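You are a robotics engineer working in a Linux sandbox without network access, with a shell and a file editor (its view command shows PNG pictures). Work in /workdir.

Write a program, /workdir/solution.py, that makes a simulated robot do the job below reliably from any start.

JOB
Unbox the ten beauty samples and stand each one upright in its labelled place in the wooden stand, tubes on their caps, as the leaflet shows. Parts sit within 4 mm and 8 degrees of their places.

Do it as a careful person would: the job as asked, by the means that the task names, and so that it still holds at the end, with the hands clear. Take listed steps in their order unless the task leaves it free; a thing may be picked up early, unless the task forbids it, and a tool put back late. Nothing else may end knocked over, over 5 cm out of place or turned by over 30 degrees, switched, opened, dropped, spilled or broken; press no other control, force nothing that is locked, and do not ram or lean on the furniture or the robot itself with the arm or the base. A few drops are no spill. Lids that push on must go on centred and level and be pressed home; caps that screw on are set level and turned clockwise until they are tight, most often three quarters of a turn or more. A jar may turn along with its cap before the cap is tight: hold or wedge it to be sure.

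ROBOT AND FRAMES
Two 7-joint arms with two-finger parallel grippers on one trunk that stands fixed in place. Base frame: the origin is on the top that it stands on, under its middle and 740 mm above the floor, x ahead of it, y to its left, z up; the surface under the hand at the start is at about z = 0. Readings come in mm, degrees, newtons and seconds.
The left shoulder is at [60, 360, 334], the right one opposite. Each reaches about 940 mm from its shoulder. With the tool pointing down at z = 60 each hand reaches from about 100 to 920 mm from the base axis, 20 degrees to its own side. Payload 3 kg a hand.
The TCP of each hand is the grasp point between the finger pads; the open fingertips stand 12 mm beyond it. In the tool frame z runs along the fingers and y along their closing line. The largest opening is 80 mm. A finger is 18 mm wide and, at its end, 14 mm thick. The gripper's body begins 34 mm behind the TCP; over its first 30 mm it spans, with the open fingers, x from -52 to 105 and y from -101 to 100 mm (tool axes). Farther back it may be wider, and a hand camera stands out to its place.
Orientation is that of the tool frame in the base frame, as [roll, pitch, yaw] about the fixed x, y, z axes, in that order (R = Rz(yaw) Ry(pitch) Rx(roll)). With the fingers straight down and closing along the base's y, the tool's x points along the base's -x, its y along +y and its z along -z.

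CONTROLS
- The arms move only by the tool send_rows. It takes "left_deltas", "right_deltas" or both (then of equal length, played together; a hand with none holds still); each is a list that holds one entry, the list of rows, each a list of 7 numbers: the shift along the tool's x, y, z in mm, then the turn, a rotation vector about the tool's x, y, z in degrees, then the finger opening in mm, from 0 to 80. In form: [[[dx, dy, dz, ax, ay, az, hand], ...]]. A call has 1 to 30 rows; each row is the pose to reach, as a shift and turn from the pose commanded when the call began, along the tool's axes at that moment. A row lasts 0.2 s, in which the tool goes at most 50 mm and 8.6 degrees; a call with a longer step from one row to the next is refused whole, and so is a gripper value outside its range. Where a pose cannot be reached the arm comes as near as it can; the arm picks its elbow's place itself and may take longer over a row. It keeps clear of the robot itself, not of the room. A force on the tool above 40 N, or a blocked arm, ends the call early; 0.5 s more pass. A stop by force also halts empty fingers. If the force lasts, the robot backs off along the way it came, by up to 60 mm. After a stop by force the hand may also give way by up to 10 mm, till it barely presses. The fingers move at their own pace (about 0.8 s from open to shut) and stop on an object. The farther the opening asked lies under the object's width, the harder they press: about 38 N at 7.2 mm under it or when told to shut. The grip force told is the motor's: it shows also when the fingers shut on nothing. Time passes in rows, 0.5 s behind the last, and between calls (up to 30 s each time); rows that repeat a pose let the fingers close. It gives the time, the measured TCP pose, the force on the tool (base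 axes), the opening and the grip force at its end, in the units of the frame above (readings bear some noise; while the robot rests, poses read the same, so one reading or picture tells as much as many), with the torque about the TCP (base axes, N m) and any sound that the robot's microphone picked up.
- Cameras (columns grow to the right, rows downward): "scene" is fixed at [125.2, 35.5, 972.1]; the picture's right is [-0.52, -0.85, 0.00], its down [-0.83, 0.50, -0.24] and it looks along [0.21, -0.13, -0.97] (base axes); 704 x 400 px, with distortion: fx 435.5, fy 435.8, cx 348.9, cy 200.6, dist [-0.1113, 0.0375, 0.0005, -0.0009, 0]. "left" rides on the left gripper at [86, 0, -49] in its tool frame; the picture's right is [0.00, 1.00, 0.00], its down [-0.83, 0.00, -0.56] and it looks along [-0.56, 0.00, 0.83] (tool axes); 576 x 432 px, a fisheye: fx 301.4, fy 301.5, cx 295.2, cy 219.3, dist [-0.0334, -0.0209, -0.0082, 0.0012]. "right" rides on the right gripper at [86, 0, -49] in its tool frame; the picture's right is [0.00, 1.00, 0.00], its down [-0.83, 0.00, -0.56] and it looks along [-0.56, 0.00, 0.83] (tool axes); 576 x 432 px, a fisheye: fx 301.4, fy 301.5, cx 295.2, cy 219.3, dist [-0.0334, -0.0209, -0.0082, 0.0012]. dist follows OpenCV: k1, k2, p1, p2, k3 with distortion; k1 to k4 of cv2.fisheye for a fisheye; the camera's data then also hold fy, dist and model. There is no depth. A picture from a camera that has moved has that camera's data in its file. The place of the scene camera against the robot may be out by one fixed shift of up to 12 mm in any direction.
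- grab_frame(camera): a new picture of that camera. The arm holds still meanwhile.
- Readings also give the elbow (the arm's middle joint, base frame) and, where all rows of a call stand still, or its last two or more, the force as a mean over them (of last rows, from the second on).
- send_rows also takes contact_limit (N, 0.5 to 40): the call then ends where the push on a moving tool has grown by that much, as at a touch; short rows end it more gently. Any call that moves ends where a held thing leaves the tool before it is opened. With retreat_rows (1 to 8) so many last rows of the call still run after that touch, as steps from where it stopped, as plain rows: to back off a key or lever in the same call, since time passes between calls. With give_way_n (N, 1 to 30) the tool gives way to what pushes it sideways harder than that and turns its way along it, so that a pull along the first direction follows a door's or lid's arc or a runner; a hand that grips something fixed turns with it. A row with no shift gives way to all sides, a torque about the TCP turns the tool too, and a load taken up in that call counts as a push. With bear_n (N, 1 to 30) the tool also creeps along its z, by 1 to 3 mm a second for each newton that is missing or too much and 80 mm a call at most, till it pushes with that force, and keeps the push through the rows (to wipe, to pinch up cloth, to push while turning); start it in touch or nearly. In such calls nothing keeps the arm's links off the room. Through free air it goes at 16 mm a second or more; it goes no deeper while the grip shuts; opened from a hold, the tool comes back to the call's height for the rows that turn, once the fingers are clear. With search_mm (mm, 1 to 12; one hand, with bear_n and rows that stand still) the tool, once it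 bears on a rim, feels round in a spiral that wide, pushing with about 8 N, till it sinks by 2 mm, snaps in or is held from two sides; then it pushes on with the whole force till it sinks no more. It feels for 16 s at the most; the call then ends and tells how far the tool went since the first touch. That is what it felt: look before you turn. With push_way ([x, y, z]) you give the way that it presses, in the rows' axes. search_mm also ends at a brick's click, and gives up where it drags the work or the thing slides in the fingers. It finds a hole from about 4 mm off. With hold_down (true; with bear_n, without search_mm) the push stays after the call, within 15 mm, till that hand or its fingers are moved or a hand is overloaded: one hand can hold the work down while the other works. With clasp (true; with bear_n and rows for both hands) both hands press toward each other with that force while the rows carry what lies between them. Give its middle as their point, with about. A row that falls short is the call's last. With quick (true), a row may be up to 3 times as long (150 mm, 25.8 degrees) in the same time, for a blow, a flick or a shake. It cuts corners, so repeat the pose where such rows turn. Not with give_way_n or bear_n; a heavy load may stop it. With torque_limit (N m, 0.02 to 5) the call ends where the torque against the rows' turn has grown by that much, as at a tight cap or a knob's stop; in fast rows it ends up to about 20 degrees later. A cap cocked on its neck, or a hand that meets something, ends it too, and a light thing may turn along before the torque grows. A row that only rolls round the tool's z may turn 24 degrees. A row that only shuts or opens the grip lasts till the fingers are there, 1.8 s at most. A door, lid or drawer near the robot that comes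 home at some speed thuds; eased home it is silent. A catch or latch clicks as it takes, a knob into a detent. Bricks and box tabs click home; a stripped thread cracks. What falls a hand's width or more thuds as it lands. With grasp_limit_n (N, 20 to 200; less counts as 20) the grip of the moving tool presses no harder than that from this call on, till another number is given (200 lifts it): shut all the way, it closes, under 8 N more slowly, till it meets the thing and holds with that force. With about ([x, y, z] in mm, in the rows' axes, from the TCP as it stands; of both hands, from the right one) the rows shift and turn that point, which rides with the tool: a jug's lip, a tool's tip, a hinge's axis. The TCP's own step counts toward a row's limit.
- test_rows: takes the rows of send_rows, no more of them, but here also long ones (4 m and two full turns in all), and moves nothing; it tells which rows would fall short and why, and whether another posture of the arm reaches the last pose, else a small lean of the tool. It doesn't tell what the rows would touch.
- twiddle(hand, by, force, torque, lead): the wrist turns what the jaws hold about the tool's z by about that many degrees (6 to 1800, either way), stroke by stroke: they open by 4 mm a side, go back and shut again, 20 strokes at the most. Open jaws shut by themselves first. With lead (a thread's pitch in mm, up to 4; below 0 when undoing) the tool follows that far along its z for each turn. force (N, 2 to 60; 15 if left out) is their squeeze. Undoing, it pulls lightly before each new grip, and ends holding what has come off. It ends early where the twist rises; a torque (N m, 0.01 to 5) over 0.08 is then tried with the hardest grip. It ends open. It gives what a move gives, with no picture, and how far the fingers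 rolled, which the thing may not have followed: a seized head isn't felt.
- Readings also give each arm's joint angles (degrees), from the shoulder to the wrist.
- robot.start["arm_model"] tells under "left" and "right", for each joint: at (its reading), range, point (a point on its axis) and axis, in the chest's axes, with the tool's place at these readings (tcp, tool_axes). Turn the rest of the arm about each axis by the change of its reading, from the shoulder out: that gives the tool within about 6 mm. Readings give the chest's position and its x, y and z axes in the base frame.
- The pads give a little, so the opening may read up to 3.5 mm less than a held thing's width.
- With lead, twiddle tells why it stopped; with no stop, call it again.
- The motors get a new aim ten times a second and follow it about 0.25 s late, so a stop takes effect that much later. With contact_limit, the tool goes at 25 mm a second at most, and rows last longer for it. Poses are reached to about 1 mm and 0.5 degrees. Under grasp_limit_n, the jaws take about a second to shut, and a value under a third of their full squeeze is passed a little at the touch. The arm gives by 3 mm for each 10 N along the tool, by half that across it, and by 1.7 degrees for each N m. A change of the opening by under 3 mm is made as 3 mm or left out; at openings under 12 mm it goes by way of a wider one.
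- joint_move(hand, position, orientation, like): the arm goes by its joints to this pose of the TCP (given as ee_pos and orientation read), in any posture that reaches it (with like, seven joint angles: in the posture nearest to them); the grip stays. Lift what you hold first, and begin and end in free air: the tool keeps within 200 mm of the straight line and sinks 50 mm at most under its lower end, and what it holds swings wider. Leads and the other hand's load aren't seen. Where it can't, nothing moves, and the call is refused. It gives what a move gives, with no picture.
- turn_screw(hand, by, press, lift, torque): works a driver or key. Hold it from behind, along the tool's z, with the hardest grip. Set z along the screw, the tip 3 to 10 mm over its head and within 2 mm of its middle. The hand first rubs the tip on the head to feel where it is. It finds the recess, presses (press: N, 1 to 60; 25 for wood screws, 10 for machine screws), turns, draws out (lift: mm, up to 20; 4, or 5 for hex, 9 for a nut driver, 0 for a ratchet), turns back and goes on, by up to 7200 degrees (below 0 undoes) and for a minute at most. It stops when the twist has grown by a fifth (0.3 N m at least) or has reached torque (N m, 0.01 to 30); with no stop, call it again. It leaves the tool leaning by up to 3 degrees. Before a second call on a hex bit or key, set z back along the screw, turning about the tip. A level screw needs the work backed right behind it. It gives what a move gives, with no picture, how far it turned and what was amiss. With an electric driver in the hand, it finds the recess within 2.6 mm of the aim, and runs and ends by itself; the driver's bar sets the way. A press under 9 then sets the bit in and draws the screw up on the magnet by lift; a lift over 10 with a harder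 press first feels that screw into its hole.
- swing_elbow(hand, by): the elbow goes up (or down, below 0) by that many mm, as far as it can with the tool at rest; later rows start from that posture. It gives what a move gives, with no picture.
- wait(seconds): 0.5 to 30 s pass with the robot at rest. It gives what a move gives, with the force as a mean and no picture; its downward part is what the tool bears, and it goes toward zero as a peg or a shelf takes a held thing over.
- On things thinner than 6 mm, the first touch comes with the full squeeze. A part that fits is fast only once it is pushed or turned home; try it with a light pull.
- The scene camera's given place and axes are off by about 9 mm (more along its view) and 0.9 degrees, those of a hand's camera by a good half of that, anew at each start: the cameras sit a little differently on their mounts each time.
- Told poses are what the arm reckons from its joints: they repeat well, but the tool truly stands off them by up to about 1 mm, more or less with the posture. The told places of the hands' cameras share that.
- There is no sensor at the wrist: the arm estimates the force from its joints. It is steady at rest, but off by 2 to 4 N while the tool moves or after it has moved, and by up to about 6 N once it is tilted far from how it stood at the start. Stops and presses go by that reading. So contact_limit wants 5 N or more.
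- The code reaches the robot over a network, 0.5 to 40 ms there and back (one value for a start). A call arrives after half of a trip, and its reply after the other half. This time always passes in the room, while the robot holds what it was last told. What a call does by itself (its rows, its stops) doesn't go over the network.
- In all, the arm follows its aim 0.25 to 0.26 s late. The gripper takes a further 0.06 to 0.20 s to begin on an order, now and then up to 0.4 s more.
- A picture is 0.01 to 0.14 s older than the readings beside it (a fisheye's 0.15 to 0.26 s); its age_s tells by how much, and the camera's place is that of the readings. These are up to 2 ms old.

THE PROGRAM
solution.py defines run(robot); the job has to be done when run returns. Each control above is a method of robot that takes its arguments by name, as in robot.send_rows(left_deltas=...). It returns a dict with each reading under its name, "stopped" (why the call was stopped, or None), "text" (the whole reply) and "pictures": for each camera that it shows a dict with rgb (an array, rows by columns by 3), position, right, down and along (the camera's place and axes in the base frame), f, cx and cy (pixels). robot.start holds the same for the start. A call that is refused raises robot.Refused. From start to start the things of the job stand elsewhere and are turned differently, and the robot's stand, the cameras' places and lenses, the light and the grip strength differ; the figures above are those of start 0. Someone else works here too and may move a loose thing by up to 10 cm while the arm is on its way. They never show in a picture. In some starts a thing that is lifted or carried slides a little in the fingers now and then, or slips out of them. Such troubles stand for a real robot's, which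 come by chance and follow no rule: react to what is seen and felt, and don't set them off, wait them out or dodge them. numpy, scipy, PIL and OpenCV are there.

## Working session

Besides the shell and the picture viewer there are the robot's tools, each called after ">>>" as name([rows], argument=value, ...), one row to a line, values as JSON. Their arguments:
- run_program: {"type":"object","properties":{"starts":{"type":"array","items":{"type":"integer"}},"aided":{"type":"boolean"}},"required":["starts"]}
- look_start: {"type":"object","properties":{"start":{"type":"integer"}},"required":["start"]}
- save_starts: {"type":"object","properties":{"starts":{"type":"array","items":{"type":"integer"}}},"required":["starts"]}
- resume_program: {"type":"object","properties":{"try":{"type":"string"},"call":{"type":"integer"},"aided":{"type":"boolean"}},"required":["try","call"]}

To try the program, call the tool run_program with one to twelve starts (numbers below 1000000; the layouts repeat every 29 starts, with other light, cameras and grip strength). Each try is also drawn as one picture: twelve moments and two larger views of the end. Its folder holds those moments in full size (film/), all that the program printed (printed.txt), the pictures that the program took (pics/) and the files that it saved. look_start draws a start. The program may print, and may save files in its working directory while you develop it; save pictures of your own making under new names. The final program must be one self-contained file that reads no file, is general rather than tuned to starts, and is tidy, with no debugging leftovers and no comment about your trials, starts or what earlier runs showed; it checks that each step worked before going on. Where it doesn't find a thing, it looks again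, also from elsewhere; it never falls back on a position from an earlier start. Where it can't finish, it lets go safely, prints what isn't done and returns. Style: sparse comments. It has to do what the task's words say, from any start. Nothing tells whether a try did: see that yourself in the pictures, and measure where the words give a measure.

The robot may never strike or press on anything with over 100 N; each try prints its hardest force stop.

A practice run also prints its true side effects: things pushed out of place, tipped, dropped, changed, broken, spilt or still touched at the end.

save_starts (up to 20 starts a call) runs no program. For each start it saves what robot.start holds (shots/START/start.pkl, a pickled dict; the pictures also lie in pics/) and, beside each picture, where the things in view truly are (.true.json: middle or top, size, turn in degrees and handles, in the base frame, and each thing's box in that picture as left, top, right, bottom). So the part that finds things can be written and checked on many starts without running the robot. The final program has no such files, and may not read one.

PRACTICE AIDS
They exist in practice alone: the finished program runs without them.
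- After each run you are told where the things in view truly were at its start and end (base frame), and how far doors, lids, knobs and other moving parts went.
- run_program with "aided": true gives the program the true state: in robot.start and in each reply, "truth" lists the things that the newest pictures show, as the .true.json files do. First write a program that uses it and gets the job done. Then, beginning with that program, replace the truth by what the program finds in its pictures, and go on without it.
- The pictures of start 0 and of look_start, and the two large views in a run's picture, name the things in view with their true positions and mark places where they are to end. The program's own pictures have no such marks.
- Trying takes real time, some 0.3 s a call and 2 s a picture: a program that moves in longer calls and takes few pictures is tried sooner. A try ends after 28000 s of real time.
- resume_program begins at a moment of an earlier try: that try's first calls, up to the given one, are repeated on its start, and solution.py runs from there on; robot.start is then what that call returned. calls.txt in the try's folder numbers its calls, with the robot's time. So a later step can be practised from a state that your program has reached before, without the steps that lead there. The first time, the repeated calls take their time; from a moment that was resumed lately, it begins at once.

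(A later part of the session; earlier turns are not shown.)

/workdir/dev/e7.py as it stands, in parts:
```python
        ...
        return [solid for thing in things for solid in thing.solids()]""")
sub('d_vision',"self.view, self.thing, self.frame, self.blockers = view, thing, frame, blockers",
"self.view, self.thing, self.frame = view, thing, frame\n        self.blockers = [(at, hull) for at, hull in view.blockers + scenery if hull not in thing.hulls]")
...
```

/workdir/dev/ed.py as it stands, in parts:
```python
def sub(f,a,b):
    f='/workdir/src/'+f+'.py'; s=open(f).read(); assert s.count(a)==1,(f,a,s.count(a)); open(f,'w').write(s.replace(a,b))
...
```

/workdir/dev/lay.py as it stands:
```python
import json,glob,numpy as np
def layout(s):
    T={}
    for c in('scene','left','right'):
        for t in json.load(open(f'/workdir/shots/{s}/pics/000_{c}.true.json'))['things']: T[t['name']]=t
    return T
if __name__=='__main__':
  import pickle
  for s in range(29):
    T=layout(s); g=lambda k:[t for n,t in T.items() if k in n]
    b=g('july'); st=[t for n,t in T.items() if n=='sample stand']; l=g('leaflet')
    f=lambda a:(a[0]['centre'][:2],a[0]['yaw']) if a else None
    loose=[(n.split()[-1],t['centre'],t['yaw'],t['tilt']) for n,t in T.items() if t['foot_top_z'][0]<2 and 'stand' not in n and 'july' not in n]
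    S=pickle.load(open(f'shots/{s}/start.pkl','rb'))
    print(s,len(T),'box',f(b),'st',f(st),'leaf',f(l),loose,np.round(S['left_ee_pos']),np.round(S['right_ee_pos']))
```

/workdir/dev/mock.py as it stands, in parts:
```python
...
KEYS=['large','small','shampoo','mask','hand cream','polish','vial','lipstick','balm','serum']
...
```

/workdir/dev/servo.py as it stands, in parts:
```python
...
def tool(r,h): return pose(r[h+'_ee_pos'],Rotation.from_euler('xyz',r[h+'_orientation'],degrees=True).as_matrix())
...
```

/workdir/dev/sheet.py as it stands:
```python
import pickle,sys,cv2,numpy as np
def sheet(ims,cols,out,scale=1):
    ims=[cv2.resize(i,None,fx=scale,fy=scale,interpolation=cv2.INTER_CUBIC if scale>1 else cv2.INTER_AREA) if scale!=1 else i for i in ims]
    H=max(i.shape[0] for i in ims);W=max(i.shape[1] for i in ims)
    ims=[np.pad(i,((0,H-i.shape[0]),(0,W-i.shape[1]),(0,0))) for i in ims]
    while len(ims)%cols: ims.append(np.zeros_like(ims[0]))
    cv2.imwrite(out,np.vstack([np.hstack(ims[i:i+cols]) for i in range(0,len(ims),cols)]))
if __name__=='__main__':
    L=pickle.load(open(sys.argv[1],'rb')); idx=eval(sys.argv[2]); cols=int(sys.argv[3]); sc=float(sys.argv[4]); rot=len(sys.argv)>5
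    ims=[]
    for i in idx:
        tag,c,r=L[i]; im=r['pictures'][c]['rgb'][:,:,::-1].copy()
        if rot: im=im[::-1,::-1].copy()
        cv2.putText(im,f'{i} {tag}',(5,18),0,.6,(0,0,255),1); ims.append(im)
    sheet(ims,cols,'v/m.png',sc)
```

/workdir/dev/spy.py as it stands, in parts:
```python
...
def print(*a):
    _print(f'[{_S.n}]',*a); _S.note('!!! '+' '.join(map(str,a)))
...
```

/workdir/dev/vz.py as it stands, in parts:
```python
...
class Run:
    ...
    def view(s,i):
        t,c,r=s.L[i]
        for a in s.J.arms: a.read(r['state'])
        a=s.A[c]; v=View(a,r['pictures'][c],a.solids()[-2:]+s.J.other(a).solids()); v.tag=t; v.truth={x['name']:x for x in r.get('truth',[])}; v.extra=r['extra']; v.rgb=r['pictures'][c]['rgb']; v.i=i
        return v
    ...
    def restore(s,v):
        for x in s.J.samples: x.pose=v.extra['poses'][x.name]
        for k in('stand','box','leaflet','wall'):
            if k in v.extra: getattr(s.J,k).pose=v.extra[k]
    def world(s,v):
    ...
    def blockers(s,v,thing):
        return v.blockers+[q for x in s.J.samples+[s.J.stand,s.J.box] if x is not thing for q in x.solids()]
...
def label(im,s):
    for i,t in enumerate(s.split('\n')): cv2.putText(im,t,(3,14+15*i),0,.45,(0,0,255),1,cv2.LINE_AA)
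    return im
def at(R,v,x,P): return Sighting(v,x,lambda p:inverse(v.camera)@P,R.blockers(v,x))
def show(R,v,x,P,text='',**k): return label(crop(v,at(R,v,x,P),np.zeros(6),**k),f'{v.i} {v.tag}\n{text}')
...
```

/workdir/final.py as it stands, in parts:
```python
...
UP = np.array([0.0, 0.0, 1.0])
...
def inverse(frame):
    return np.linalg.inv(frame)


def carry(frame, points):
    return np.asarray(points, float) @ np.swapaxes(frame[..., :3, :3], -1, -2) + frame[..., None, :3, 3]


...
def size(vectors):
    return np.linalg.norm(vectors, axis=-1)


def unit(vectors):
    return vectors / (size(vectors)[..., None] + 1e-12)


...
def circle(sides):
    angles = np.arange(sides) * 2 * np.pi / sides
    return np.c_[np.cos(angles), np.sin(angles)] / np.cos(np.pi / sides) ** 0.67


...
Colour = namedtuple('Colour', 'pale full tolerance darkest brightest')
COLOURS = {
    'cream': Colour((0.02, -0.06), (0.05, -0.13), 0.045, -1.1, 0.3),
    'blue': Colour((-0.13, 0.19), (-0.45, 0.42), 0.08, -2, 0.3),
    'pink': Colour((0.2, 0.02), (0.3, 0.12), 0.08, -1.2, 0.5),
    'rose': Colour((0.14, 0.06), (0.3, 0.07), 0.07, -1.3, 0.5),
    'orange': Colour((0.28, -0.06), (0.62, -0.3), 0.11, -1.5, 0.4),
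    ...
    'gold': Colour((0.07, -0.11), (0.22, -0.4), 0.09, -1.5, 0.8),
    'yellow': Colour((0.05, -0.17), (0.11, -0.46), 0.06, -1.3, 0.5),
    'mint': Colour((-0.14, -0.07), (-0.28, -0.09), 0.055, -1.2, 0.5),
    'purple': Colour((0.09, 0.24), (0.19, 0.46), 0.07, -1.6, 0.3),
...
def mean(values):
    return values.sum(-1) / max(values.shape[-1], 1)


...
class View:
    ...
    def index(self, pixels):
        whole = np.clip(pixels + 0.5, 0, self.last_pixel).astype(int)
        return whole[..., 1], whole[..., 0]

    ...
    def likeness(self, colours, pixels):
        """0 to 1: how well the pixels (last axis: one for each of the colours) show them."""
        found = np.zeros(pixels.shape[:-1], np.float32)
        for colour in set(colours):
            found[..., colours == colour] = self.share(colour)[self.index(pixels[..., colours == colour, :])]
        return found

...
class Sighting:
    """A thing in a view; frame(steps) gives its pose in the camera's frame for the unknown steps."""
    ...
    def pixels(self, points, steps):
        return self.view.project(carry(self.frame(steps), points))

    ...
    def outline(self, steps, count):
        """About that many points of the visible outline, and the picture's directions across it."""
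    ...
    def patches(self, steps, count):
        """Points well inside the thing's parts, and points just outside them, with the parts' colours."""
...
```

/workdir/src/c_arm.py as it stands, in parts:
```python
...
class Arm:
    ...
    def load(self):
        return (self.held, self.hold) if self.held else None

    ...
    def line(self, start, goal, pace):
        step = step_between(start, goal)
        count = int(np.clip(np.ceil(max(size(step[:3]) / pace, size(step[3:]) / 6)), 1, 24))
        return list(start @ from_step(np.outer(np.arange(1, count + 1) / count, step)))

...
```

```bash
cd /workdir; cat dev/build.sh dev/spy.py dev/ed.py dev/tr.sh dev/vz.py; ls runs | tail -20; ls dev
```

```text
cd /workdir; cat src/*.py > final.py; cat final.py dev/spy.py > solution.py; echo "INJECT.update($1)" >> solution.py; python3 -c "import solution"


import pickle as _pk, traceback as _tb, time as _tm, sys as _sys
_KEYS=dict(zip([s.name for s in make_samples()],['large','small','shampoo','mask','hand cream','polish','vial','lipstick','balm','serum']),stand='sample stand',box='july')
def _who(k=2,n=9):
    f=_sys._getframe(k); out=[]
    while f and len(out)<n:
        if f.f_code.co_name not in('<genexpr>','<listcomp>','run','call','<module>','__enter__','attempt','advance','bring','rows','glide','_fit','_run'): out.append(f.f_code.co_name)
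        if f.f_code.co_name=='run': break
        f=f.f_back
    return '<'.join(out)
class _Spy:
    def __init__(s,r):
        s.r=r; s.start=r.start; s.Refused=r.Refused; s.log=[]; s.calls=[]; s.last=r.start; s.txt=open('trace.txt','w'); s.n=0; s.job=None; s.truth={}; s.refused=0; s.forces=0
    def note(s,t): s.txt.write(t+'\n'); s.txt.flush()
    def __getattr__(s,name):
        def call(**kw):
            s.n+=1; who=_who(1)
            try: r=getattr(s.r,name)(**kw)
            except s.Refused as e:
                s.n-=1; s.refused+=1; s.note(f"  REFUSED {who} {kw.get('hand')} {np.round(kw.get('like',0))} {str(e)[:150]}"); raise
            st={k:v for k,v in r.items() if k not in('pictures','truth','text')}
            if name=='grab_frame':
                J=s.job; a=[a for a in J.arms if a.name==kw['camera']][0]
                r2={k:v for k,v in r.items() if k!='text'}; r2['state']={k:v for k,v in s.last.items() if k not in('pictures','truth','text')}; r2['call']=s.n
                r2['extra']=dict(hold=a.hold,held=a.held and a.held.name,holds={b.name:(b.held and b.held.name,b.hold) for b in J.arms},stand=J.stand.pose,box=J.box.pose,leaflet=J.leaflet.pose,wall=J.wall.pose,poses={x.name:x.pose for x in J.samples},last={x.name:x.last_pose for x in J.samples},done={x.name:x.done for x in J.samples},mounts=[b.mount for b in J.arms])
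                s.truth={t['name']:t for t in r.get('truth',[])}
                s.log.append((who.replace('snap<',''),kw['camera'],r2)); s.note(f'{s.n} PIC {len(s.log)-1} {kw["camera"][0]} {who}')
            elif name!='test_rows':
                s.last=r; h=kw.get('hand') or ('left' if 'left_deltas' in kw else 'right')
                odd={k:v for k,v in st.items() if k not in s.start and 'mean' not in k and 'allow' not in k and 'stopped' not in k}
                stop=str(r['stopped'] or '').replace('the force on the tool changed by as much as was asked','CONTACT')
                line=f"{s.n} t{r['t']} {name[:4]} {h[0]} {who} p{np.round(r[h+'_ee_pos'],1)} q{np.round(r[h+'_joint angles']).astype(int)} F{r[h+'_force']} op{r[h+'_opening']} {stop} {odd or ''}"
                s.note(line); ('search_mm' in kw) and s.note('    TEXT '+r['text'].replace('\n',' | ')[:420]); s.calls.append((s.n,name,kw,st))
                if (r['stopped'] or odd) and not ('lower' in who and 'CONTACT' in stop and 'heard' not in odd): print(s.n,who,stop[:90],str(odd or '')[:90])
            return r
        return call
_S=None
_fit0=Watcher.fit
def _fit(self,thing,views,guess,spread,pivot=None,rounds=4):
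    m=_fit0(self,thing,views,guess,spread,pivot,rounds); who=_who(2,3)
    if 'review' in who and (m.seen<50 or m.edges>0.68): return m
    t=[t for n,t in _S.truth.items() if _KEYS[thing.name] in n and 'leaflet' not in n]
    e=f" err{thing.middle(m.pose)-t[0]['centre']} tilt{tilt_of(m.pose):.0f}/{t[0]['tilt']}" if t else ''
    _S.note(f"    fit {who} {thing.name} v{len(views)} e{m.edges:.2f} c{m.colour:.2f} s{m.spill:.2f} n{m.seen} {m.steps} at{thing.middle(m.pose)}{e}")
    return m
Watcher.fit=_fit
def _wrap(name):
    f=getattr(Job,name)
    def call(self,*a):
        t=_tm.time(); r=f(self,*a)
        def d(x):
            if isinstance(x,Reach): return f"{x.arm.name[0]}{np.array(x.grasp)}"
            if isinstance(x,Put): return f"{d(x.reach)} drop {x.drop}"
            if isinstance(x,Meeting): return str(np.array(x.grasp))
            return str(getattr(x,'name',x if x is None or isinstance(x,(float,bool,np.bool_)) else ''))[:14]
        _S.note(f"  == {name} {d(a[0])} -> {d(r)} {_tm.time()-t:.1f}s"); return r
    setattr(Job,name,call)
for _n in ('plan_take','plan_put','plan_meeting','plan_rest','insert'): _wrap(_n)
_print=print
def print(*a):
    _print(f'[{_S.n}]',*a); _S.note('!!! '+' '.join(map(str,a)))
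INJECT={}
_rng=np.random.default_rng(1); _did=set()
_ins=Job.insert
def _insert(self,arm,goal,drop):
    if INJECT.get('offset') and not arm.held.thin and ('o',arm.held.name) not in _did:
        _did.add(('o',arm.held.name)); a=_rng.uniform(0,6.28); d=INJECT['offset']*np.array([np.cos(a),np.sin(a),0]); _S.note(f'INJ offset {d}'); goal=pose(d)@goal; arm.glide(raised(goal,HOLE_DEPTH+4),pace=5)
    return _ins(self,arm,goal,drop)
Job.insert=_insert
_trav=Job.travel
def _travel(self,arm,goal):
    s=arm.held
    if s and self.samples.index(s) in INJECT.get('drop',()) and ('d',s.name) not in _did and size(arm.tool[:3,3]-arm.tool_at(goal)[:3,3])>60:
        _did.add(('d',s.name)); q=self.route(arm,goal)[0]; arm.swing(arm.joints+_rng.uniform(.15,1)*(q-arm.joints)); print('INJ drop',s.name,arm.tool[:3,3])
        arm.set_fingers(min(80,arm.opening+12)); arm.set_fingers(0); self.check_grip(arm)
    return _trav(self,arm,goal)
Job.travel=_travel
def run(robot):
    global _rng,_S
    _rng=np.random.default_rng(int(abs(robot.start['pictures']['scene']['position'][0])*100))
    if 'pick' in INJECT: INJECT['drop']=set(_rng.choice(INJECT['from'],INJECT['pick'],replace=False))
    np.set_printoptions(precision=1,suppress=True,linewidth=200)
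    _S=s=_Spy(robot); t0=_tm.time()
    try: s.job=Job(s); s.job.run()
    except Exception: _tb.print_exc(limit=-5)
    finally:
        _pk.dump(s.log,open('log.pkl','wb')); _pk.dump((robot.start,s.calls),open('calls.pkl','wb')); print('real',round(_tm.time()-t0),'cpu',round(_tm.process_time()),'pics',len(s.log),'t',s.last['t'],'refused',s.refused)
def sub(f,a,b):
    f='/workdir/src/'+f+'.py'; s=open(f).read(); assert s.count(a)==1,(f,a,s.count(a)); open(f,'w').write(s.replace(a,b))
def cut(f,a,b,new):
    f='/workdir/src/'+f+'.py'; s=open(f).read(); assert s.count(a)==1,(f,a,s.count(a)); i=s.index(a); j=s.index(b,i+1) if b else len(s); open(f,'w').write(s[:i]+new+s[j:])
# usage: tr.sh run from to [grep] [width]
awk -v a=$2 -v b=$3 '($1+0>=a && $1+0<=b) {on=1} ($1+0>b) {on=0} on' runs/$1/trace.txt | grep -E "${4:-.}" | grep -v "snap<" | sed -e 's/swing<travel<//; s/the commanded pose.*measured//; s/  */ /g; s/\[ /[/g; s/ \]/]/g; s/\(\.[0-9][0-9]\)[0-9]*/\1/g; s/set_fingers/sf/; s/measure_/m_/g; s/identify/id/; s/\(n[0-9]*\) \[[^]]*\]/\1/; s/q\[[^]]*\]//; s/ sachet//; s/stopped in row//; s/trying<//; s/ F\[[^]]*\]//' | awk '/m_hold.* v2/ {n++; if (n%19!=0) next} {print}' | uniq | cut -c1-${5:-150}
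import sys,pickle,time,copy; sys.path.insert(0,'/workdir/dev')
from mock import *
from sheet import sheet
np.set_printoptions(precision=2,suppress=True,linewidth=220)
import os
ns=load(*sorted(f[:-3] for f in os.listdir('/workdir/src') if f.endswith('.py') and f[0] in os.environ.get('PARTS','abcdefg'))); globals().update(ns)
class Run:
    def __init__(s,name,cal=True):
        s.name=name; s.L=pickle.load(open(f'/workdir/runs/{name}/log.pkl','rb')); s.start,s.calls=pickle.load(open(f'/workdir/runs/{name}/calls.pkl','rb'))
        s.J=Watcher(s); s.A={a.name:a for a in s.J.arms}
        f=f'/workdir/v/mount_{name}.pkl'
        if cal and os.path.exists(f):
            for a,m in zip(s.J.arms,pickle.load(open(f,'rb'))): a.mount=m
        elif cal and 'mounts' in s.L[-1][2]['extra']:
            for a,m in zip(s.J.arms,s.L[-1][2]['extra']['mounts']): a.mount=m
        for a in s.J.arms: s.view([c for t,c,r in s.L].index(a.name))
    def view(s,i):
        t,c,r=s.L[i]
        for a in s.J.arms: a.read(r['state'])
        a=s.A[c]; v=View(a,r['pictures'][c],a.solids()[-2:]+s.J.other(a).solids()); v.tag=t; v.truth={x['name']:x for x in r.get('truth',[])}; v.extra=r['extra']; v.rgb=r['pictures'][c]['rgb']; v.i=i
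        return v
    def true(s,views,x):
        k={'stand':'sample stand','box':'july','leaflet':'leaflet'}.get(x.name) or KEYS[s.J.samples.index(x)]
        for v in views:
            for n,t in v.truth.items():
                if k in n and ('leaflet' in n)==(k=='leaflet'): return t
    def restore(s,v):
        for x in s.J.samples: x.pose=v.extra['poses'][x.name]
        for k in('stand','box','leaflet','wall'):
            if k in v.extra: getattr(s.J,k).pose=v.extra[k]
    def world(s,v):
        s.restore(v)
        T={n:t for n,t in v.truth.items()}
        for n,t in T.items():
            if n=='sample stand': s.J.stand.pose=tpose(ns,t)
            elif 'july' in n: s.J.box.pose=tpose(ns,t)
            for k,x in zip(KEYS,s.J.samples):
                if k in n and 'leaflet' not in n and (x.pose is None or t['tilt']<3): x.pose=tpose(ns,t)
        if v.extra['held']:
            x=[x for x in s.J.samples if x.name==v.extra['held']][0]; x.pose=v.tool@inverse(v.extra['hold'])
    def blockers(s,v,thing):
        return v.blockers+[q for x in s.J.samples+[s.J.stand,s.J.box] if x is not thing for q in x.solids()]
def draw(im,sg,steps,sc,col=(0,0,255),count=400):
    o,_=sg.outline(steps,count)
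    for p,c in zip(sg.pixels(o.points,steps),o.contour): cv2.circle(im,tuple(((p+.5)*sc*8-4).astype(int)),8 if sc>1.5 else 4,col if c else (255,255,0),-1,cv2.LINE_AA,3)
def big(v,sc,gain=1): return cv2.convertScaleAbs(cv2.resize(v.rgb[:,:,::-1],None,fx=sc,fy=sc,interpolation=cv2.INTER_CUBIC),alpha=gain)
RUNS=['012_start28','012_start15','012_start27','012_start20','011_start15','011_start28','010_start2']
def crop(v,sg,steps,H=420,W=300,gain=1.3,over=True):
    uv=sg.pixels(sg.thing.corners,steps); c=(uv.min(0)+uv.max(0))/2; sc=min(W/(np.ptp(uv[:,0])+24),H/(np.ptp(uv[:,1])+24),6)
    M=np.array([[-sc,0,W/2+sc*c[0]],[0,-sc,H/2+sc*c[1]]]); im=cv2.warpAffine(v.rgb[:,:,::-1],M,(W,H),flags=cv2.INTER_CUBIC)
    im=(255*(im/255.*gain).clip(0,1)**.8).astype(np.uint8)
    if over:
        o,_=sg.outline(steps,160)
        for p,k in zip(sg.pixels(o.points,steps),o.contour): cv2.circle(im,tuple(((M[:,:2]@p+M[:,2])*8).astype(int)),7,(0,255,0) if k else (255,255,0),-1,cv2.LINE_AA,3)
    return im
def label(im,s):
    for i,t in enumerate(s.split('\n')): cv2.putText(im,t,(3,14+15*i),0,.45,(0,0,255),1,cv2.LINE_AA)
    return im
def at(R,v,x,P): return Sighting(v,x,lambda p:inverse(v.camera)@P,R.blockers(v,x))
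def show(R,v,x,P,text='',**k): return label(crop(v,at(R,v,x,P),np.zeros(6),**k),f'{v.i} {v.tag}\n{text}')
def yaw(P): return np.degrees(np.arctan2(-P[0,1],P[1,1]))
def fm(m): return f'e{m.edges:.2f} c{m.colour:.2f} s{m.spill:.2f} n{m.seen}'
015_start49
015_start56
016_start58
016_start61
016_start73
016_start77
016_start83
016_start86
017_start102
017_start106
018_start116
018_start117
018_start120
018_start121
018_start124
018_start127
018_start130
018_start132
018_start134
018_start142
aided_eyes.py
ba0.py
build.sh
build_aided.sh
cam.py
cases.py
colours.py
dbg.py
dbg2.py
dbg3.py
e1.py
e10.py
e11.py
e2.py
e3.py
e4.py
e5.py
e6.py
e7.py
e8.py
e9.py
ed.py
fits.sh
kin.py
land.py
lay.py
lib0.py
lib1.py
mock.py
mock2.py
mock3.py
mock4.py
ov_links.py
py
servo.py
shape.py
sheet.py
spy.py
t1.py
t10.py
t11.py
t12.py
t13.py
t14.py
t15.py
t16.py
t17.py
t18.py
t19.py
t2.py
t20.py
t21.py
t3.py
t4.py
t5.py
t6.py
t7.py
t8.py
t9.py
tr.sh
vz.py
```

```bash
cd /workdir; cat dev/colours.py; cat dev/mock.py | head -60; du -sh runs; df -h . | tail -1; cat dev/py
```

```text
from vz import *
from collections import defaultdict
D=defaultdict(list); W=[]
for name in RUNS[:4]+RUNS[6:]:
    R=Run(name); wb=defaultdict(list)
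    for i,(t,c,r) in enumerate(R.L):
        v=R.view(i); R.world(v); lg=np.log(v.image+6); ch=lg[...,[0,2]]-lg[...,1:2]; lum=lg.mean(-1)
        sel=(slice(20,300,3),slice(60,-60,3)); l=lum[sel].ravel(); q=ch[sel].reshape(-1,2); hi=l>np.percentile(l,60); q=q[hi]
        w0=np.median(q,0); sat=q[:,0]-q[:,1]; w=np.median(q[sat<np.percentile(sat,40)],0); ref=np.percentile(l,80)
        wb[c].append(np.r_[w0,w,ref])
        if i%2 and t not in('survey',): continue
        for x in R.J.samples+[R.J.stand,R.J.box]:
            if x.pose is None: continue
            if x in R.J.samples:
                tr=[q for n,q in v.truth.items() if KEYS[R.J.samples.index(x)] in n]
                if not tr or size(carry(x.pose,[(0,0,x.length/2)])[0]-tr[0]['centre'])>2.5: continue
            sg=Sighting(v,x,lambda p:inverse(v.camera)@x.pose,R.blockers(v,x)); inner,_=sg.patches(np.zeros(6),60)
            if len(inner.points)<8: continue
            ix=v.index(sg.pixels(inner.points,0))
            for col,a,b in zip(inner.colours,ch[ix],lum[ix]): D[str(col)].append((*a,b-ref,len(W),c=='left',*w))
        P=R.J.stand.pose
        if P is not None:
            pts=carry(inverse(v.camera)@P,grid((-130,-110),range(-200,100,20),(0,))); uv=v.project(pts); uv=uv[v.shows(uv)&(uv[:,1]<290)]
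            ix=v.index(uv)
            for a,b in zip(ch[ix],lum[ix]): D['table'].append((*a,b-ref,len(W),c=='left',*w))
    W.append({c:np.median(wb[c][:6],0) for c in wb})
    for c in wb: print(name,c,np.median(wb[c][:6],0),np.median(wb[c],0),np.std(wb[c],0))
pickle.dump((dict(D),W),open('v/col.pkl','wb'))
import sys,pickle,time,numpy as np
sys.path.insert(0,'/workdir/dev')
from lay import layout
def load(*parts):
    ns={}
    for p in parts: exec(compile(open(f'/workdir/src/{p}.py').read(),f'/workdir/src/{p}.py','exec'),ns)
    return ns
KEYS=['large','small','shampoo','mask','hand cream','polish','vial','lipstick','balm','serum']
def tpose(ns,t,length=None):
    R=ns['rot'](2,t['yaw']+90)@ns['rot'](1,t['tilt'] if t['tilt']>30 else 0)
    return ns['pose'](np.array(t['centre'])-R[:,2]*t['size'][2]/2,R)
def set_truth(ns,J,T):
    P=ns['pose'];rot=ns['rot']
    for n,t in T.items():
        if n=='sample stand': J.stand.pose=tpose(ns,t)
        elif 'july' in n: J.box.pose=tpose(ns,t)
        elif 'leaflet' in n:
            J.leaflet.pose=P(t['centre'][:2]+[0],rot(2,t['yaw']+90))@P((-96.5,0,0),rot(1,27)); J.wall.pose=P((t['centre'][0]+105,0,0))
        else:
            for k,s in zip(KEYS,J.samples):
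                if k in n: s.pose=tpose(ns,t)
    if J.stand.pose is None: J.stand.pose=P((0,-345,0))@J.box.pose
    if J.box.pose is None: J.box.pose=P((0,345,0))@J.stand.pose
class R0:
    def __init__(s,n): s.start=pickle.load(open(f'/workdir/shots/{n}/start.pkl','rb'))
if __name__=='__main__':
    ns=load('a_geometry','b_things','c_arm','e_plan'); globals().update({k:v for k,v in ns.items() if k[0]!='_'})
    for n in eval(sys.argv[1]):
        J=Planner(R0(n)); set_truth(ns,J,layout(n)); print('layout',n,J.stand.pose[:2,3],flush=True)
        for s in J.samples:
            t=time.time()
            try: r=J.plan_take(s)
            except Setback as e: print('  ',e); s.pose=J.stand.pose@s.seat; continue
            gap=lambda r,at,play,d:round(float(clearance(*hand_balls(raised(at@hold_of(r.grasp),d),opening_for(s,r.grasp,play)),J.obstacles(s))),1)
            ag=lambda r:round(float(J.gap_between(r.arm,r.top,r.other_posture)))
            g=lambda r:tuple(round(float(x)) for x in r.grasp[:4])
            g0=gap(r,s.pose,4.5,0); txt=f'take {r.arm.name[0]}{g(r)} gap {g0} arms {ag(r)} {r.top.round().astype(int)}'; a=r.arm; a.held,a.hold=s,hold_of(r.grasp); p=J.plan_put(a); bad=g0<2.5 or ag(r)<30 or a.strain(r.top)>8
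            if not p and (m:=J.plan_meeting(a)):
                a.held=None; a=J.other(a); a.held,a.hold=s,hold_of(m.grasp); p=J.plan_put(a); txt+=' meet'
            if p:
                g1=gap(p.reach,J.stand.pose@s.seat,2,p.drop); turn=round((p.reach.grasp.way-grasp_of(a.hold).way)%360)%360
                txt+=f' put {a.name[0]}{g(p.reach)} gap {g1} arms {ag(p.reach)} turn {turn} drop {p.drop} {p.reach.top.round().astype(int)}'; bad|=g1<2.5 or ag(p.reach)<30 or turn!=0 or a.strain(p.reach.top)>8
            else: txt+=' NO PUT'; bad=True
            if bad or len(sys.argv)>2 or abs(r.grasp.pitch)%90>36 or (p and abs(p.reach.grasp.pitch)>40): print(f'  {s.name:13s}{time.time()-t:4.1f}s',txt,flush=True)
            a.held=None; s.pose=J.stand.pose@s.seat
3.8G	runs
/dev/vda        252G  5.3G   76G   7% /
#!/bin/bash
export PYTHONPATH=/workdir/dev:$PYTHONPATH OMP_NUM_THREADS=1 OPENBLAS_NUM_THREADS=1; exec python3 "$@"
```

```bash
cd /workdir; cat > dev/t22.py <<'EOF'
from vz import *
from collections import defaultdict
import glob
out={}
for name in sorted(os.path.basename(p) for p in glob.glob('runs/01[5-8]_*')):
    if not os.path.exists(f'runs/{name}/log.pkl'): continue
    R=Run(name); D=defaultdict(list)
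    for i,(t,c,r) in enumerate(R.L):
        if i<4 or (i%2 and i>14): continue
        v=R.view(i); R.world(v)
        for x in R.J.samples+[R.J.stand,R.J.box]:
            if x.pose is None: continue
            if x in R.J.samples:
                tr=[q for n,q in v.truth.items() if KEYS[R.J.samples.index(x)] in n and 'leaflet' not in n]
                if not tr or size(carry(x.pose,[(0,0,x.length/2)])[0]-tr[0]['centre'])>2.5: continue
            sg=Sighting(v,x,lambda p:inverse(v.camera)@x.pose,R.blockers(v,x)); inner,_=sg.patches(np.zeros(6),60)
            if len(inner.points)<8: continue
            px=sg.pixels(inner.points,0); ix=v.index(px); lk=v.likeness(inner.colours,px)
            for col,a,b,l in zip(inner.colours,v.tint[ix],v.light[ix],lk): D[c,str(col)].append((*a,b,l,i))
    out[name]=({k:np.array(v) for k,v in D.items()},{a.name:a.grey for a in R.J.arms})
    print(name,flush=True)
pickle.dump(out,open('v/col2.pkl','wb'))
EOF
time dev/py dev/t22.py | tail -3
cat > dev/t23.py <<'EOF'
import pickle,numpy as np
O=pickle.load(open('/workdir/v/col2.pkl','rb'))
cols=['mint','pink','blue','orange','red','gold','yellow','purple','cream','wood','rose','white','black','dark']
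print(' '*16+' '.join(f'{c:6s}' for c in cols))
for n,(D,G) in O.items():
    for c in('left','right'):
        print(f'{n[4:]:9s}{c[0]} {G[c][1]:.2f}',' '.join(f"{np.mean(D[c,k][:,3]):6.2f}" if (c,k) in D else '     -' for k in cols), np.round(G[c][0],2))
EOF
dev/py dev/t23.py
```

```text
018_start132
018_start134
018_start142
                mint   pink   blue   orange red    gold   yellow purple cream  wood   rose   white  black  dark  
start31  l 5.05   0.70   0.79   0.71   0.67   0.67   0.51   0.61   0.80   0.77   0.82   0.78   0.70   0.45   0.85 [ 0.15 -0.13]
start31  r 5.07   0.79   0.85   0.69   0.53   0.53   0.48   0.50   0.67   0.75   0.85   0.62   0.71   0.46   0.82 [ 0.01 -0.04]
start49  l 5.05   0.62   0.70   0.70   0.72   0.63   0.44   0.53   0.69   0.70   0.79   0.71   0.68   0.33   0.74 [ 0.03 -0.07]
start49  r 5.22   0.64   0.80   0.73   0.68   0.57   0.55   0.27   0.74   0.75   0.82   0.63   0.68   0.40   0.78 [ 0.01 -0.03]
start56  l 5.05   0.78   0.79   0.78   0.66   0.55   0.58   0.66   0.73   0.81   0.82   0.72   0.63   0.38   0.81 [ 0.07 -0.11]
start56  r 5.02   0.72   0.80   0.68   0.51   0.52   0.57   0.66   0.73   0.69   0.77   0.56   0.68   0.34   0.66 [ 0.05 -0.11]
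start58  l 5.07   0.78   0.79   0.72   0.79   0.63   0.75   0.64   0.27   0.86   0.81   0.82   0.63   0.30   0.79 [-0.   -0.08]
start58  r 4.99   0.77   0.84   0.73   0.78   0.50   0.72   0.67   0.07   0.90   0.86   0.52   0.72   0.20   0.84 [ 0.07 -0.12]
start61  l 5.21   0.72   0.74   0.74   0.73   0.75   0.52   0.67   0.87   0.80   0.86   0.77   0.71   0.43   0.86 [ 0.03 -0.05]
start61  r 5.06   0.60   0.78   0.65   0.57   0.62   0.45   0.60   0.77   0.74   0.82   0.63   0.68   0.44   0.74 [ 0.09 -0.07]
start73  l 5.24   0.79   0.80   0.77   0.64   0.71   0.69   0.67   0.81   0.75   0.82   0.76   0.65   0.38   0.84 [ 0.09 -0.09]
start73  r 5.04   0.60   0.75   0.72   0.62   0.80   0.54   0.53   0.79   0.75   0.86   0.69   0.78   0.39   0.75 [ 0.08 -0.08]
start77  l 4.98   0.67   0.78   0.61   0.64   0.55   0.55   0.61   0.72   0.67   0.77   0.67   0.65   0.36   0.73 [ 0.07 -0.1 ]
start77  r 5.12   0.59   0.79   0.66   0.62   0.55   0.63   0.47   0.67   0.75   0.85   0.70   0.70   0.35   0.76 [ 0.04 -0.09]
start83  l 5.08   0.81   0.83   0.78   0.67   0.70   0.65   0.69   0.77   0.78   0.84   0.76   0.72   0.35   0.88 [ 0.07 -0.06]
start83  r 5.09   0.60   0.76   0.72   0.72   0.68   0.62   0.57   0.72   0.83   0.80   0.76   0.74   0.42   0.78 [ 0.02 -0.03]
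start86  l 5.05   0.56   0.71   0.72   0.72   0.75   0.62   0.45   0.70   0.67   0.77   0.65   0.61   0.38   0.77 [ 0.1  -0.12]
start86  r 5.26   0.73   0.79   0.78   0.60   0.73   0.64   0.47   0.71   0.73   0.82   0.64   0.64   0.44   0.78 [ 0.09 -0.12]
start102 l 5.13   0.76   0.79   0.75   0.66   0.72   0.65   0.62   0.74   0.78   0.85   0.55   0.68   0.39   0.89 [ 0.06 -0.04]
start102 r 5.03   0.64   0.82   0.69   0.68   0.76   0.66   0.36   0.75   0.69   0.85   0.76   0.81   0.43   0.72 [ 0.11 -0.07]
start106 l 5.03   0.80   0.84   0.76   0.62   0.45   0.47   0.60   0.76   0.78   0.82   0.64   0.73   0.32   0.78 [ 0.08 -0.13]
start106 r 5.03   0.66   0.75   0.61   0.46   0.41   0.37   0.55   0.75   0.76   0.80   0.61   0.69   0.33   0.75 [ 0.08 -0.13]
start116 l 5.10   0.55   0.70   0.73   0.73   0.78   0.68   0.67   0.81   0.74   0.83   0.73   0.68   0.42   0.84 [ 0.01 -0.02]
start116 r 5.37   0.68   0.83   0.74   0.63   0.73   0.72   0.54   0.81   0.76   0.81   0.67   0.65   0.47   0.76 [-0.02  0.01]
start117 l 4.61   0.69   0.77   0.65   0.62   0.65   0.65   0.57   0.74   0.70   0.79   0.74   0.67   0.36   0.67 [ 0.03 -0.06]
start117 r 5.00   0.52   0.86   0.70   0.65   0.79   0.65   0.51   0.78   0.70   0.85   0.66   0.72   0.45   0.80 [-0.   -0.04]
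start120 l 5.22   0.62   0.73   0.69   0.69   0.68   0.55   0.60   0.74   0.76   0.83   0.72   0.64   0.49   0.81 [ 0.05 -0.09]
start120 r 5.15   0.31   0.83   0.73   0.55   0.66   0.48   0.63   0.72   0.73   0.85   0.64   0.70   0.54   0.81 [ 0.03 -0.07]
start121 l 5.17   0.69   0.70   0.73   0.64   0.75   0.68   0.54   0.76   0.78   0.88   0.72   0.65   0.42   0.85 [ 0.05 -0.05]
start121 r 5.18   0.77   0.78   0.78   0.69   0.82   0.64   0.67   0.85   0.71   0.85   0.75   0.71   0.47   0.78 [ 0.07 -0.04]
start124 l 5.10   0.77   0.69   0.77   0.74   0.68   0.46   0.69   0.82   0.78   0.84   0.81   0.69   0.42   0.87 [ 0.   -0.04]
start124 r 5.22   0.58   0.74   0.78   0.64   0.74   0.47   0.69   0.69   0.65   0.79   0.72   0.53   0.43   0.68 [ 0.   -0.05]
start127 l 5.07   0.76   0.80   0.77   0.69   0.59   0.48   0.63   0.76   0.77   0.81   0.65   0.71   0.45   0.82 [ 0.02 -0.07]
start127 r 5.11   0.85   0.72   0.81   0.59   0.44   0.43   0.50   0.68   0.72   0.68   0.53   0.70   0.44   0.77 [ 0.03 -0.09]
start130 l 5.13   0.70   0.79   0.68   0.74   0.64   0.53   0.58   0.76   0.75   0.83   0.66   0.63   0.36   0.78 [ 0.08 -0.09]
start130 r 5.23   0.78   0.85   0.75   0.66   0.58   0.43   0.52   0.75   0.76   0.86   0.64   0.68   0.51   0.85 [ 0.07 -0.07]
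start132 l 5.12   0.76   0.80   0.78   0.74   0.66   0.50   0.62   0.73   0.80   0.84   0.67   0.67   0.42   0.84 [ 0.03 -0.03]
start132 r 4.89   0.76   0.84   0.77   0.69   0.56   0.46   0.58   0.72   0.73   0.83   0.59   0.68   0.52   0.81 [ 0.05 -0.06]
start134 l 5.03   0.56   0.74   0.68   0.68   0.65   0.50   0.69   0.76   0.84   0.81   0.71   0.70   0.34   0.81 [ 0.05 -0.1 ]
start134 r 5.42   0.37   0.57   0.62   0.58   0.64   0.49   0.48   0.60   0.53   0.73   0.58   0.46   0.40   0.71 [ 0.03 -0.07]
start142 l 5.14   0.71   0.73   0.72   0.56   0.65   0.52   0.47   0.67   0.75   0.83   0.70   0.63   0.41   0.76 [ 0.04 -0.03]
start142 r 5.18   0.70   0.78   0.72   0.64   0.65   0.51   0.59   0.72   0.72   0.81   0.66   0.75   0.42   0.82 [ 0.09 -0.07]
real	6m55.523s
user	6m29.245s
sys	0m4.459s
```

```bash
cd /workdir; cat > dev/t24.py <<'EOF'
from vz import *
O=pickle.load(open('/workdir/v/col2.pkl','rb'))
cols=['mint','pink','blue','orange','red','gold','yellow','purple','cream','wood','rose','white']
S=330; ims=[]
for k in cols:
    im=np.full((S,S,3),255,np.uint8); c=COLOURS[k]; mid=(np.array(c.pale)+c.full)/2; span=max(0.5,1.3*size(np.subtract(c.full,c.pale))+0.35)
    px=lambda p:(np.asarray(p)-mid)*(1,-1)*S/span+S/2
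    H=np.zeros((S,S))
    meds=[]
    for n,(D,G) in O.items():
        for cam in('left','right'):
            if (cam,k) not in D: continue
            d=D[cam,k]; p=px(d[:,:2]).astype(int); ok=((p>=0)&(p<S)).all(1); np.add.at(H,(p[ok,1],p[ok,0]),1/len(d))
            for i in np.unique(d[:,4]):
                q=d[d[:,4]==i]
                if len(q)>15: meds.append(np.median(q[:,:2],0))
    H=cv2.GaussianBlur(H,(0,0),2); im[:]=(255-255*(H/H.max())**.5)[...,None]
    for m in meds: cv2.circle(im,tuple(px(m).astype(int)),1,(0,0,255),-1)
    a,b=px(c.pale).astype(int),px(c.full).astype(int); cv2.line(im,tuple(a),tuple(b),(0,200,0),2)
    for p in(a,b): cv2.circle(im,tuple(p),int(c.tolerance*S/span),(0,200,0),1)
    o=px((0,0)).astype(int); cv2.drawMarker(im,tuple(o),(255,0,0)); label(im,f'{k} span {span:.2f}'); ims.append(im)
cv2.imwrite('v/a.png',np.vstack([np.hstack(ims[i:i+4]) for i in range(0,12,4)]))
for n,cam,k in(('016_start58','right','purple'),('018_start120','right','mint'),('018_start134','right','mint'),('018_start134','right','white'),('015_start49','right','yellow')):
    d=O[n][0][cam,k]; print(n,k,[(int(i),np.median(d[d[:,4]==i][:,:3],0)) for i in np.unique(d[:,4])][::3])
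EOF
dev/py dev/t24.py
```

```text
016_start58 purple [(8, array([ 0.14,  0.41, -0.79])), (13, array([ 0.14,  0.4 , -1.  ])), (30, array([ 0.08,  0.26, -0.8 ])), (50, array([ 0.17,  0.44, -0.78])), (98, array([ 0. , -0. , -0.2])), (128, array([ 0.  , -0.01,  0.04])), (144, array([ 0.  , -0.01, -0.18])), (174, array([ 0.  , -0.01,  0.06])), (190, array([ 0.  , -0.01, -0.04])), (220, array([ 0.  , -0.01,  0.01])), (236, array([-0.  , -0.01, -0.1 ])), (266, array([ 0.01, -0.01, -0.02])), (282, array([ 0.  , -0.01, -0.17])), (312, array([ 0.  , -0.01, -0.07])), (328, array([-0.  , -0.01, -0.13])), (358, array([ 0.01, -0.01, -0.02])), (374, array([ 0.  , -0.  , -0.05])), (404, array([ 0.01, -0.01,  0.  ])), (420, array([-0.  , -0.01, -0.13])), (450, array([ 0.  , -0.01, -0.06])), (466, array([ 0.  , -0.01, -0.15])), (496, array([ 0.01, -0.01, -0.03])), (512, array([ 0.  , -0.01, -0.12])), (542, array([ 0.01, -0.01,  0.01])), (558, array([ 0., -0., -0.])), (588, array([ 0.  , -0.01,  0.01])), (604, array([ 0.  , -0.01, -0.09])), (634, array([ 0.  , -0.01, -0.04])), (650, array([ 0.  , -0.01, -0.15])), (680, array([ 0.  , -0.01, -0.02])), (696, array([ 0.  , -0.01, -0.15])), (726, array([ 0.  , -0.01, -0.05])), (742, array([ 0.  , -0.01, -0.13])), (772, array([ 0.  , -0.01, -0.01])), (788, array([ 0.  , -0.01, -0.05]))]
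018_start120 mint [(38, array([-0.02, -0.08, -0.4 ]))]
018_start134 mint [(12, array([-0.18, -0.12, -0.71])), (22, array([-0.16, -0.1 , -0.66])), (32, array([-0.13, -0.05, -0.62])), (38, array([-0.02, -0.11, -0.61])), (58, array([-0.17, -0.15, -0.41])), (74, array([-0.18, -0.15, -0.41])), (86, array([-0.15, -0.11, -0.49])), (116, array([-0.14, -0.11, -0.35]))]
018_start134 white [(7, array([ 0.04, -0.03, -0.16])), (11, array([ 0.06, -0.05, -0.67])), (14, array([ 0.01, -0.  , -0.14])), (22, array([ 0.03, -0.04, -0.31])), (30, array([ 0.01, -0.03, -0.26])), (36, array([ 0.04, -0.05, -0.63])), (50, array([ 0.03, -0.06, -0.12])), (66, array([ 0.03, -0.06, -0.21])), (82, array([ 0.03, -0.05, -0.47])), (88, array([ 0.01, -0.05, -0.35])), (106, array([ 0.04, -0.07, -0.33])), (118, array([ 0.07, -0.06, -0.41]))]
015_start49 yellow [(9, array([ 0.11, -0.2 , -0.77])), (14, array([ 0.13, -0.11, -1.09])), (22, array([ 0.08, -0.19, -0.86])), (52, array([ 0.14, -0.15, -1.03])), (90, array([ 0.14, -0.13, -1.07]))]
```

View /workdir/v/a.png

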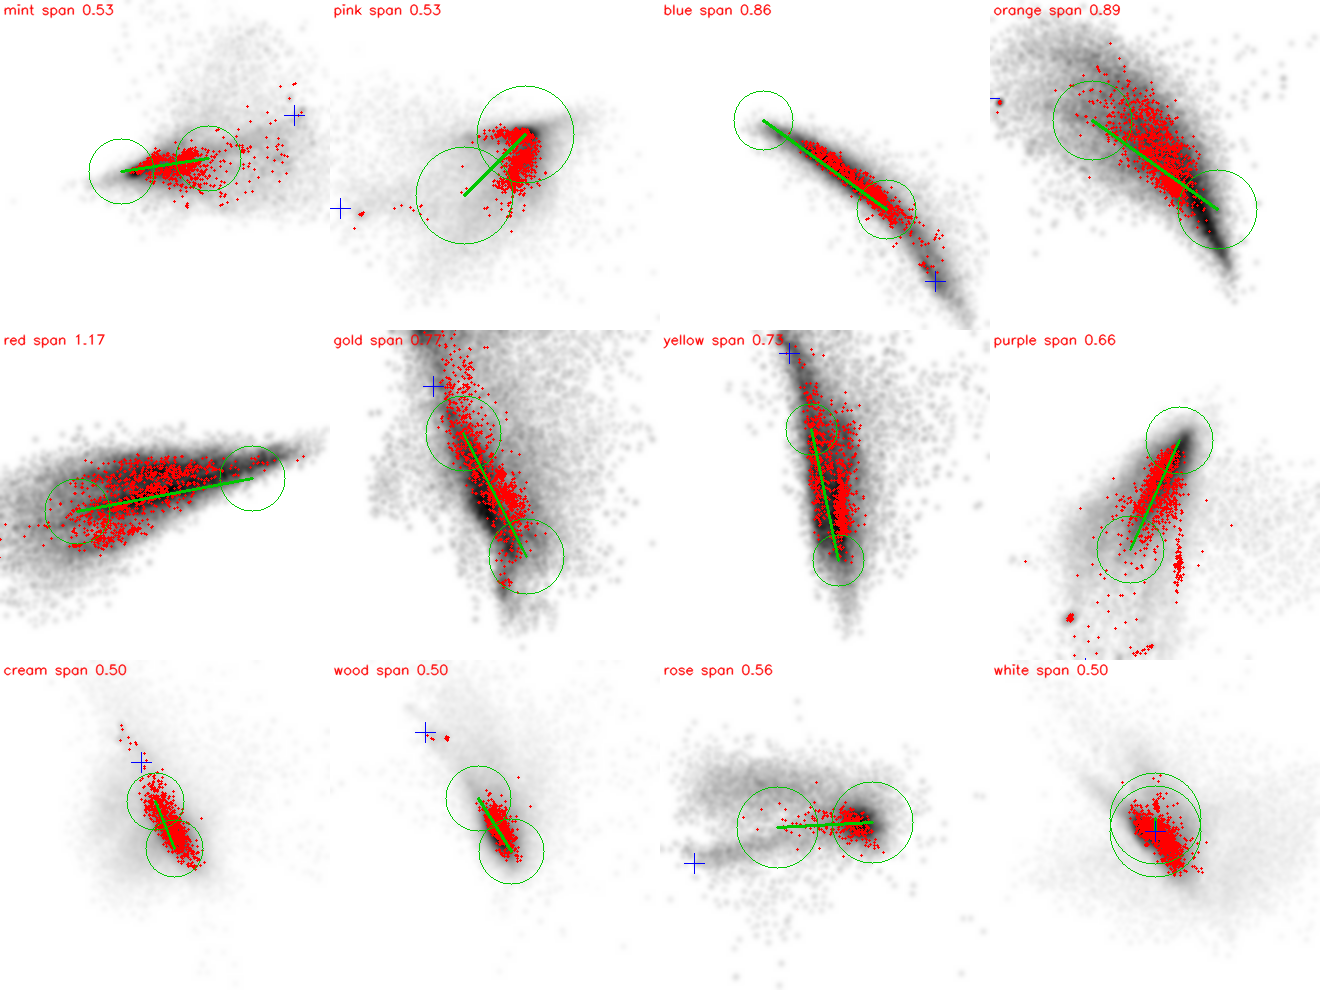

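```bash
cd /workdir; cp -r src src_ctx6; cat > dev/e12.py <<'EOF'
from ed import *
sub('d_vision',"'mint': Colour((-0.14, -0.07), (-0.28, -0.09), 0.055, -1.2, 0.5)","'mint': Colour((-0.14, -0.09), (-0.27, -0.1), 0.07, -1.2, 0.5)")
sub('d_vision',"'pink': Colour((0.2, 0.02), (0.3, 0.12), 0.08, -1.2, 0.5)","'pink': Colour((0.24, 0.03), (0.3, 0.12), 0.08, -1.3, 0.5)")
sub('d_vision',"'yellow': Colour((0.05, -0.17), (0.11, -0.46), 0.06, -1.3, 0.5)","'yellow': Colour((0.08, -0.19), (0.12, -0.45), 0.07, -1.3, 0.5)")
EOF
dev/py dev/e12.py
cat > dev/t25.py <<'EOF'
from vz import *
ims=[]
for name in ('018_start121',):
    R=Run(name)
    for k in (9,8,0,1):
        x=R.J.samples[k]; c=[]
        for i,(t,cam,r) in enumerate(R.L):
            P=r['extra']['poses'][x.name]
            if P is None or i<8: continue
            v=R.view(i); R.restore(v)
            for a,(h,H) in v.extra['holds'].items():
                if h==x.name: P=R.A[a].tool@inverse(H)
            sg=at(R,v,x,P); o,_=sg.outline(np.zeros(6),100)
            if len(o.points)<40: continue
            eye=(inverse(P)@v.camera)[:3,3]-x.length/2*UP
            c.append((size(eye),unit(eye),i,v,P))
        c.sort(key=lambda q:q[0]); got=[]
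        for q in c:
            if all(q[1]@g[1]<0.85 for g in got): got.append(q)
        row=[show(R,q[3],x,q[4],str(q[1].round(1)),over=False,H=270,W=220,gain=1.1) for q in got[:7]]
        ims.append(np.hstack(row+[np.zeros_like(row[0])]*(7-len(row))))
cv2.imwrite('v/a.png',np.vstack(ims))
EOF
dev/py dev/t25.py
```

```text
(no output)
```

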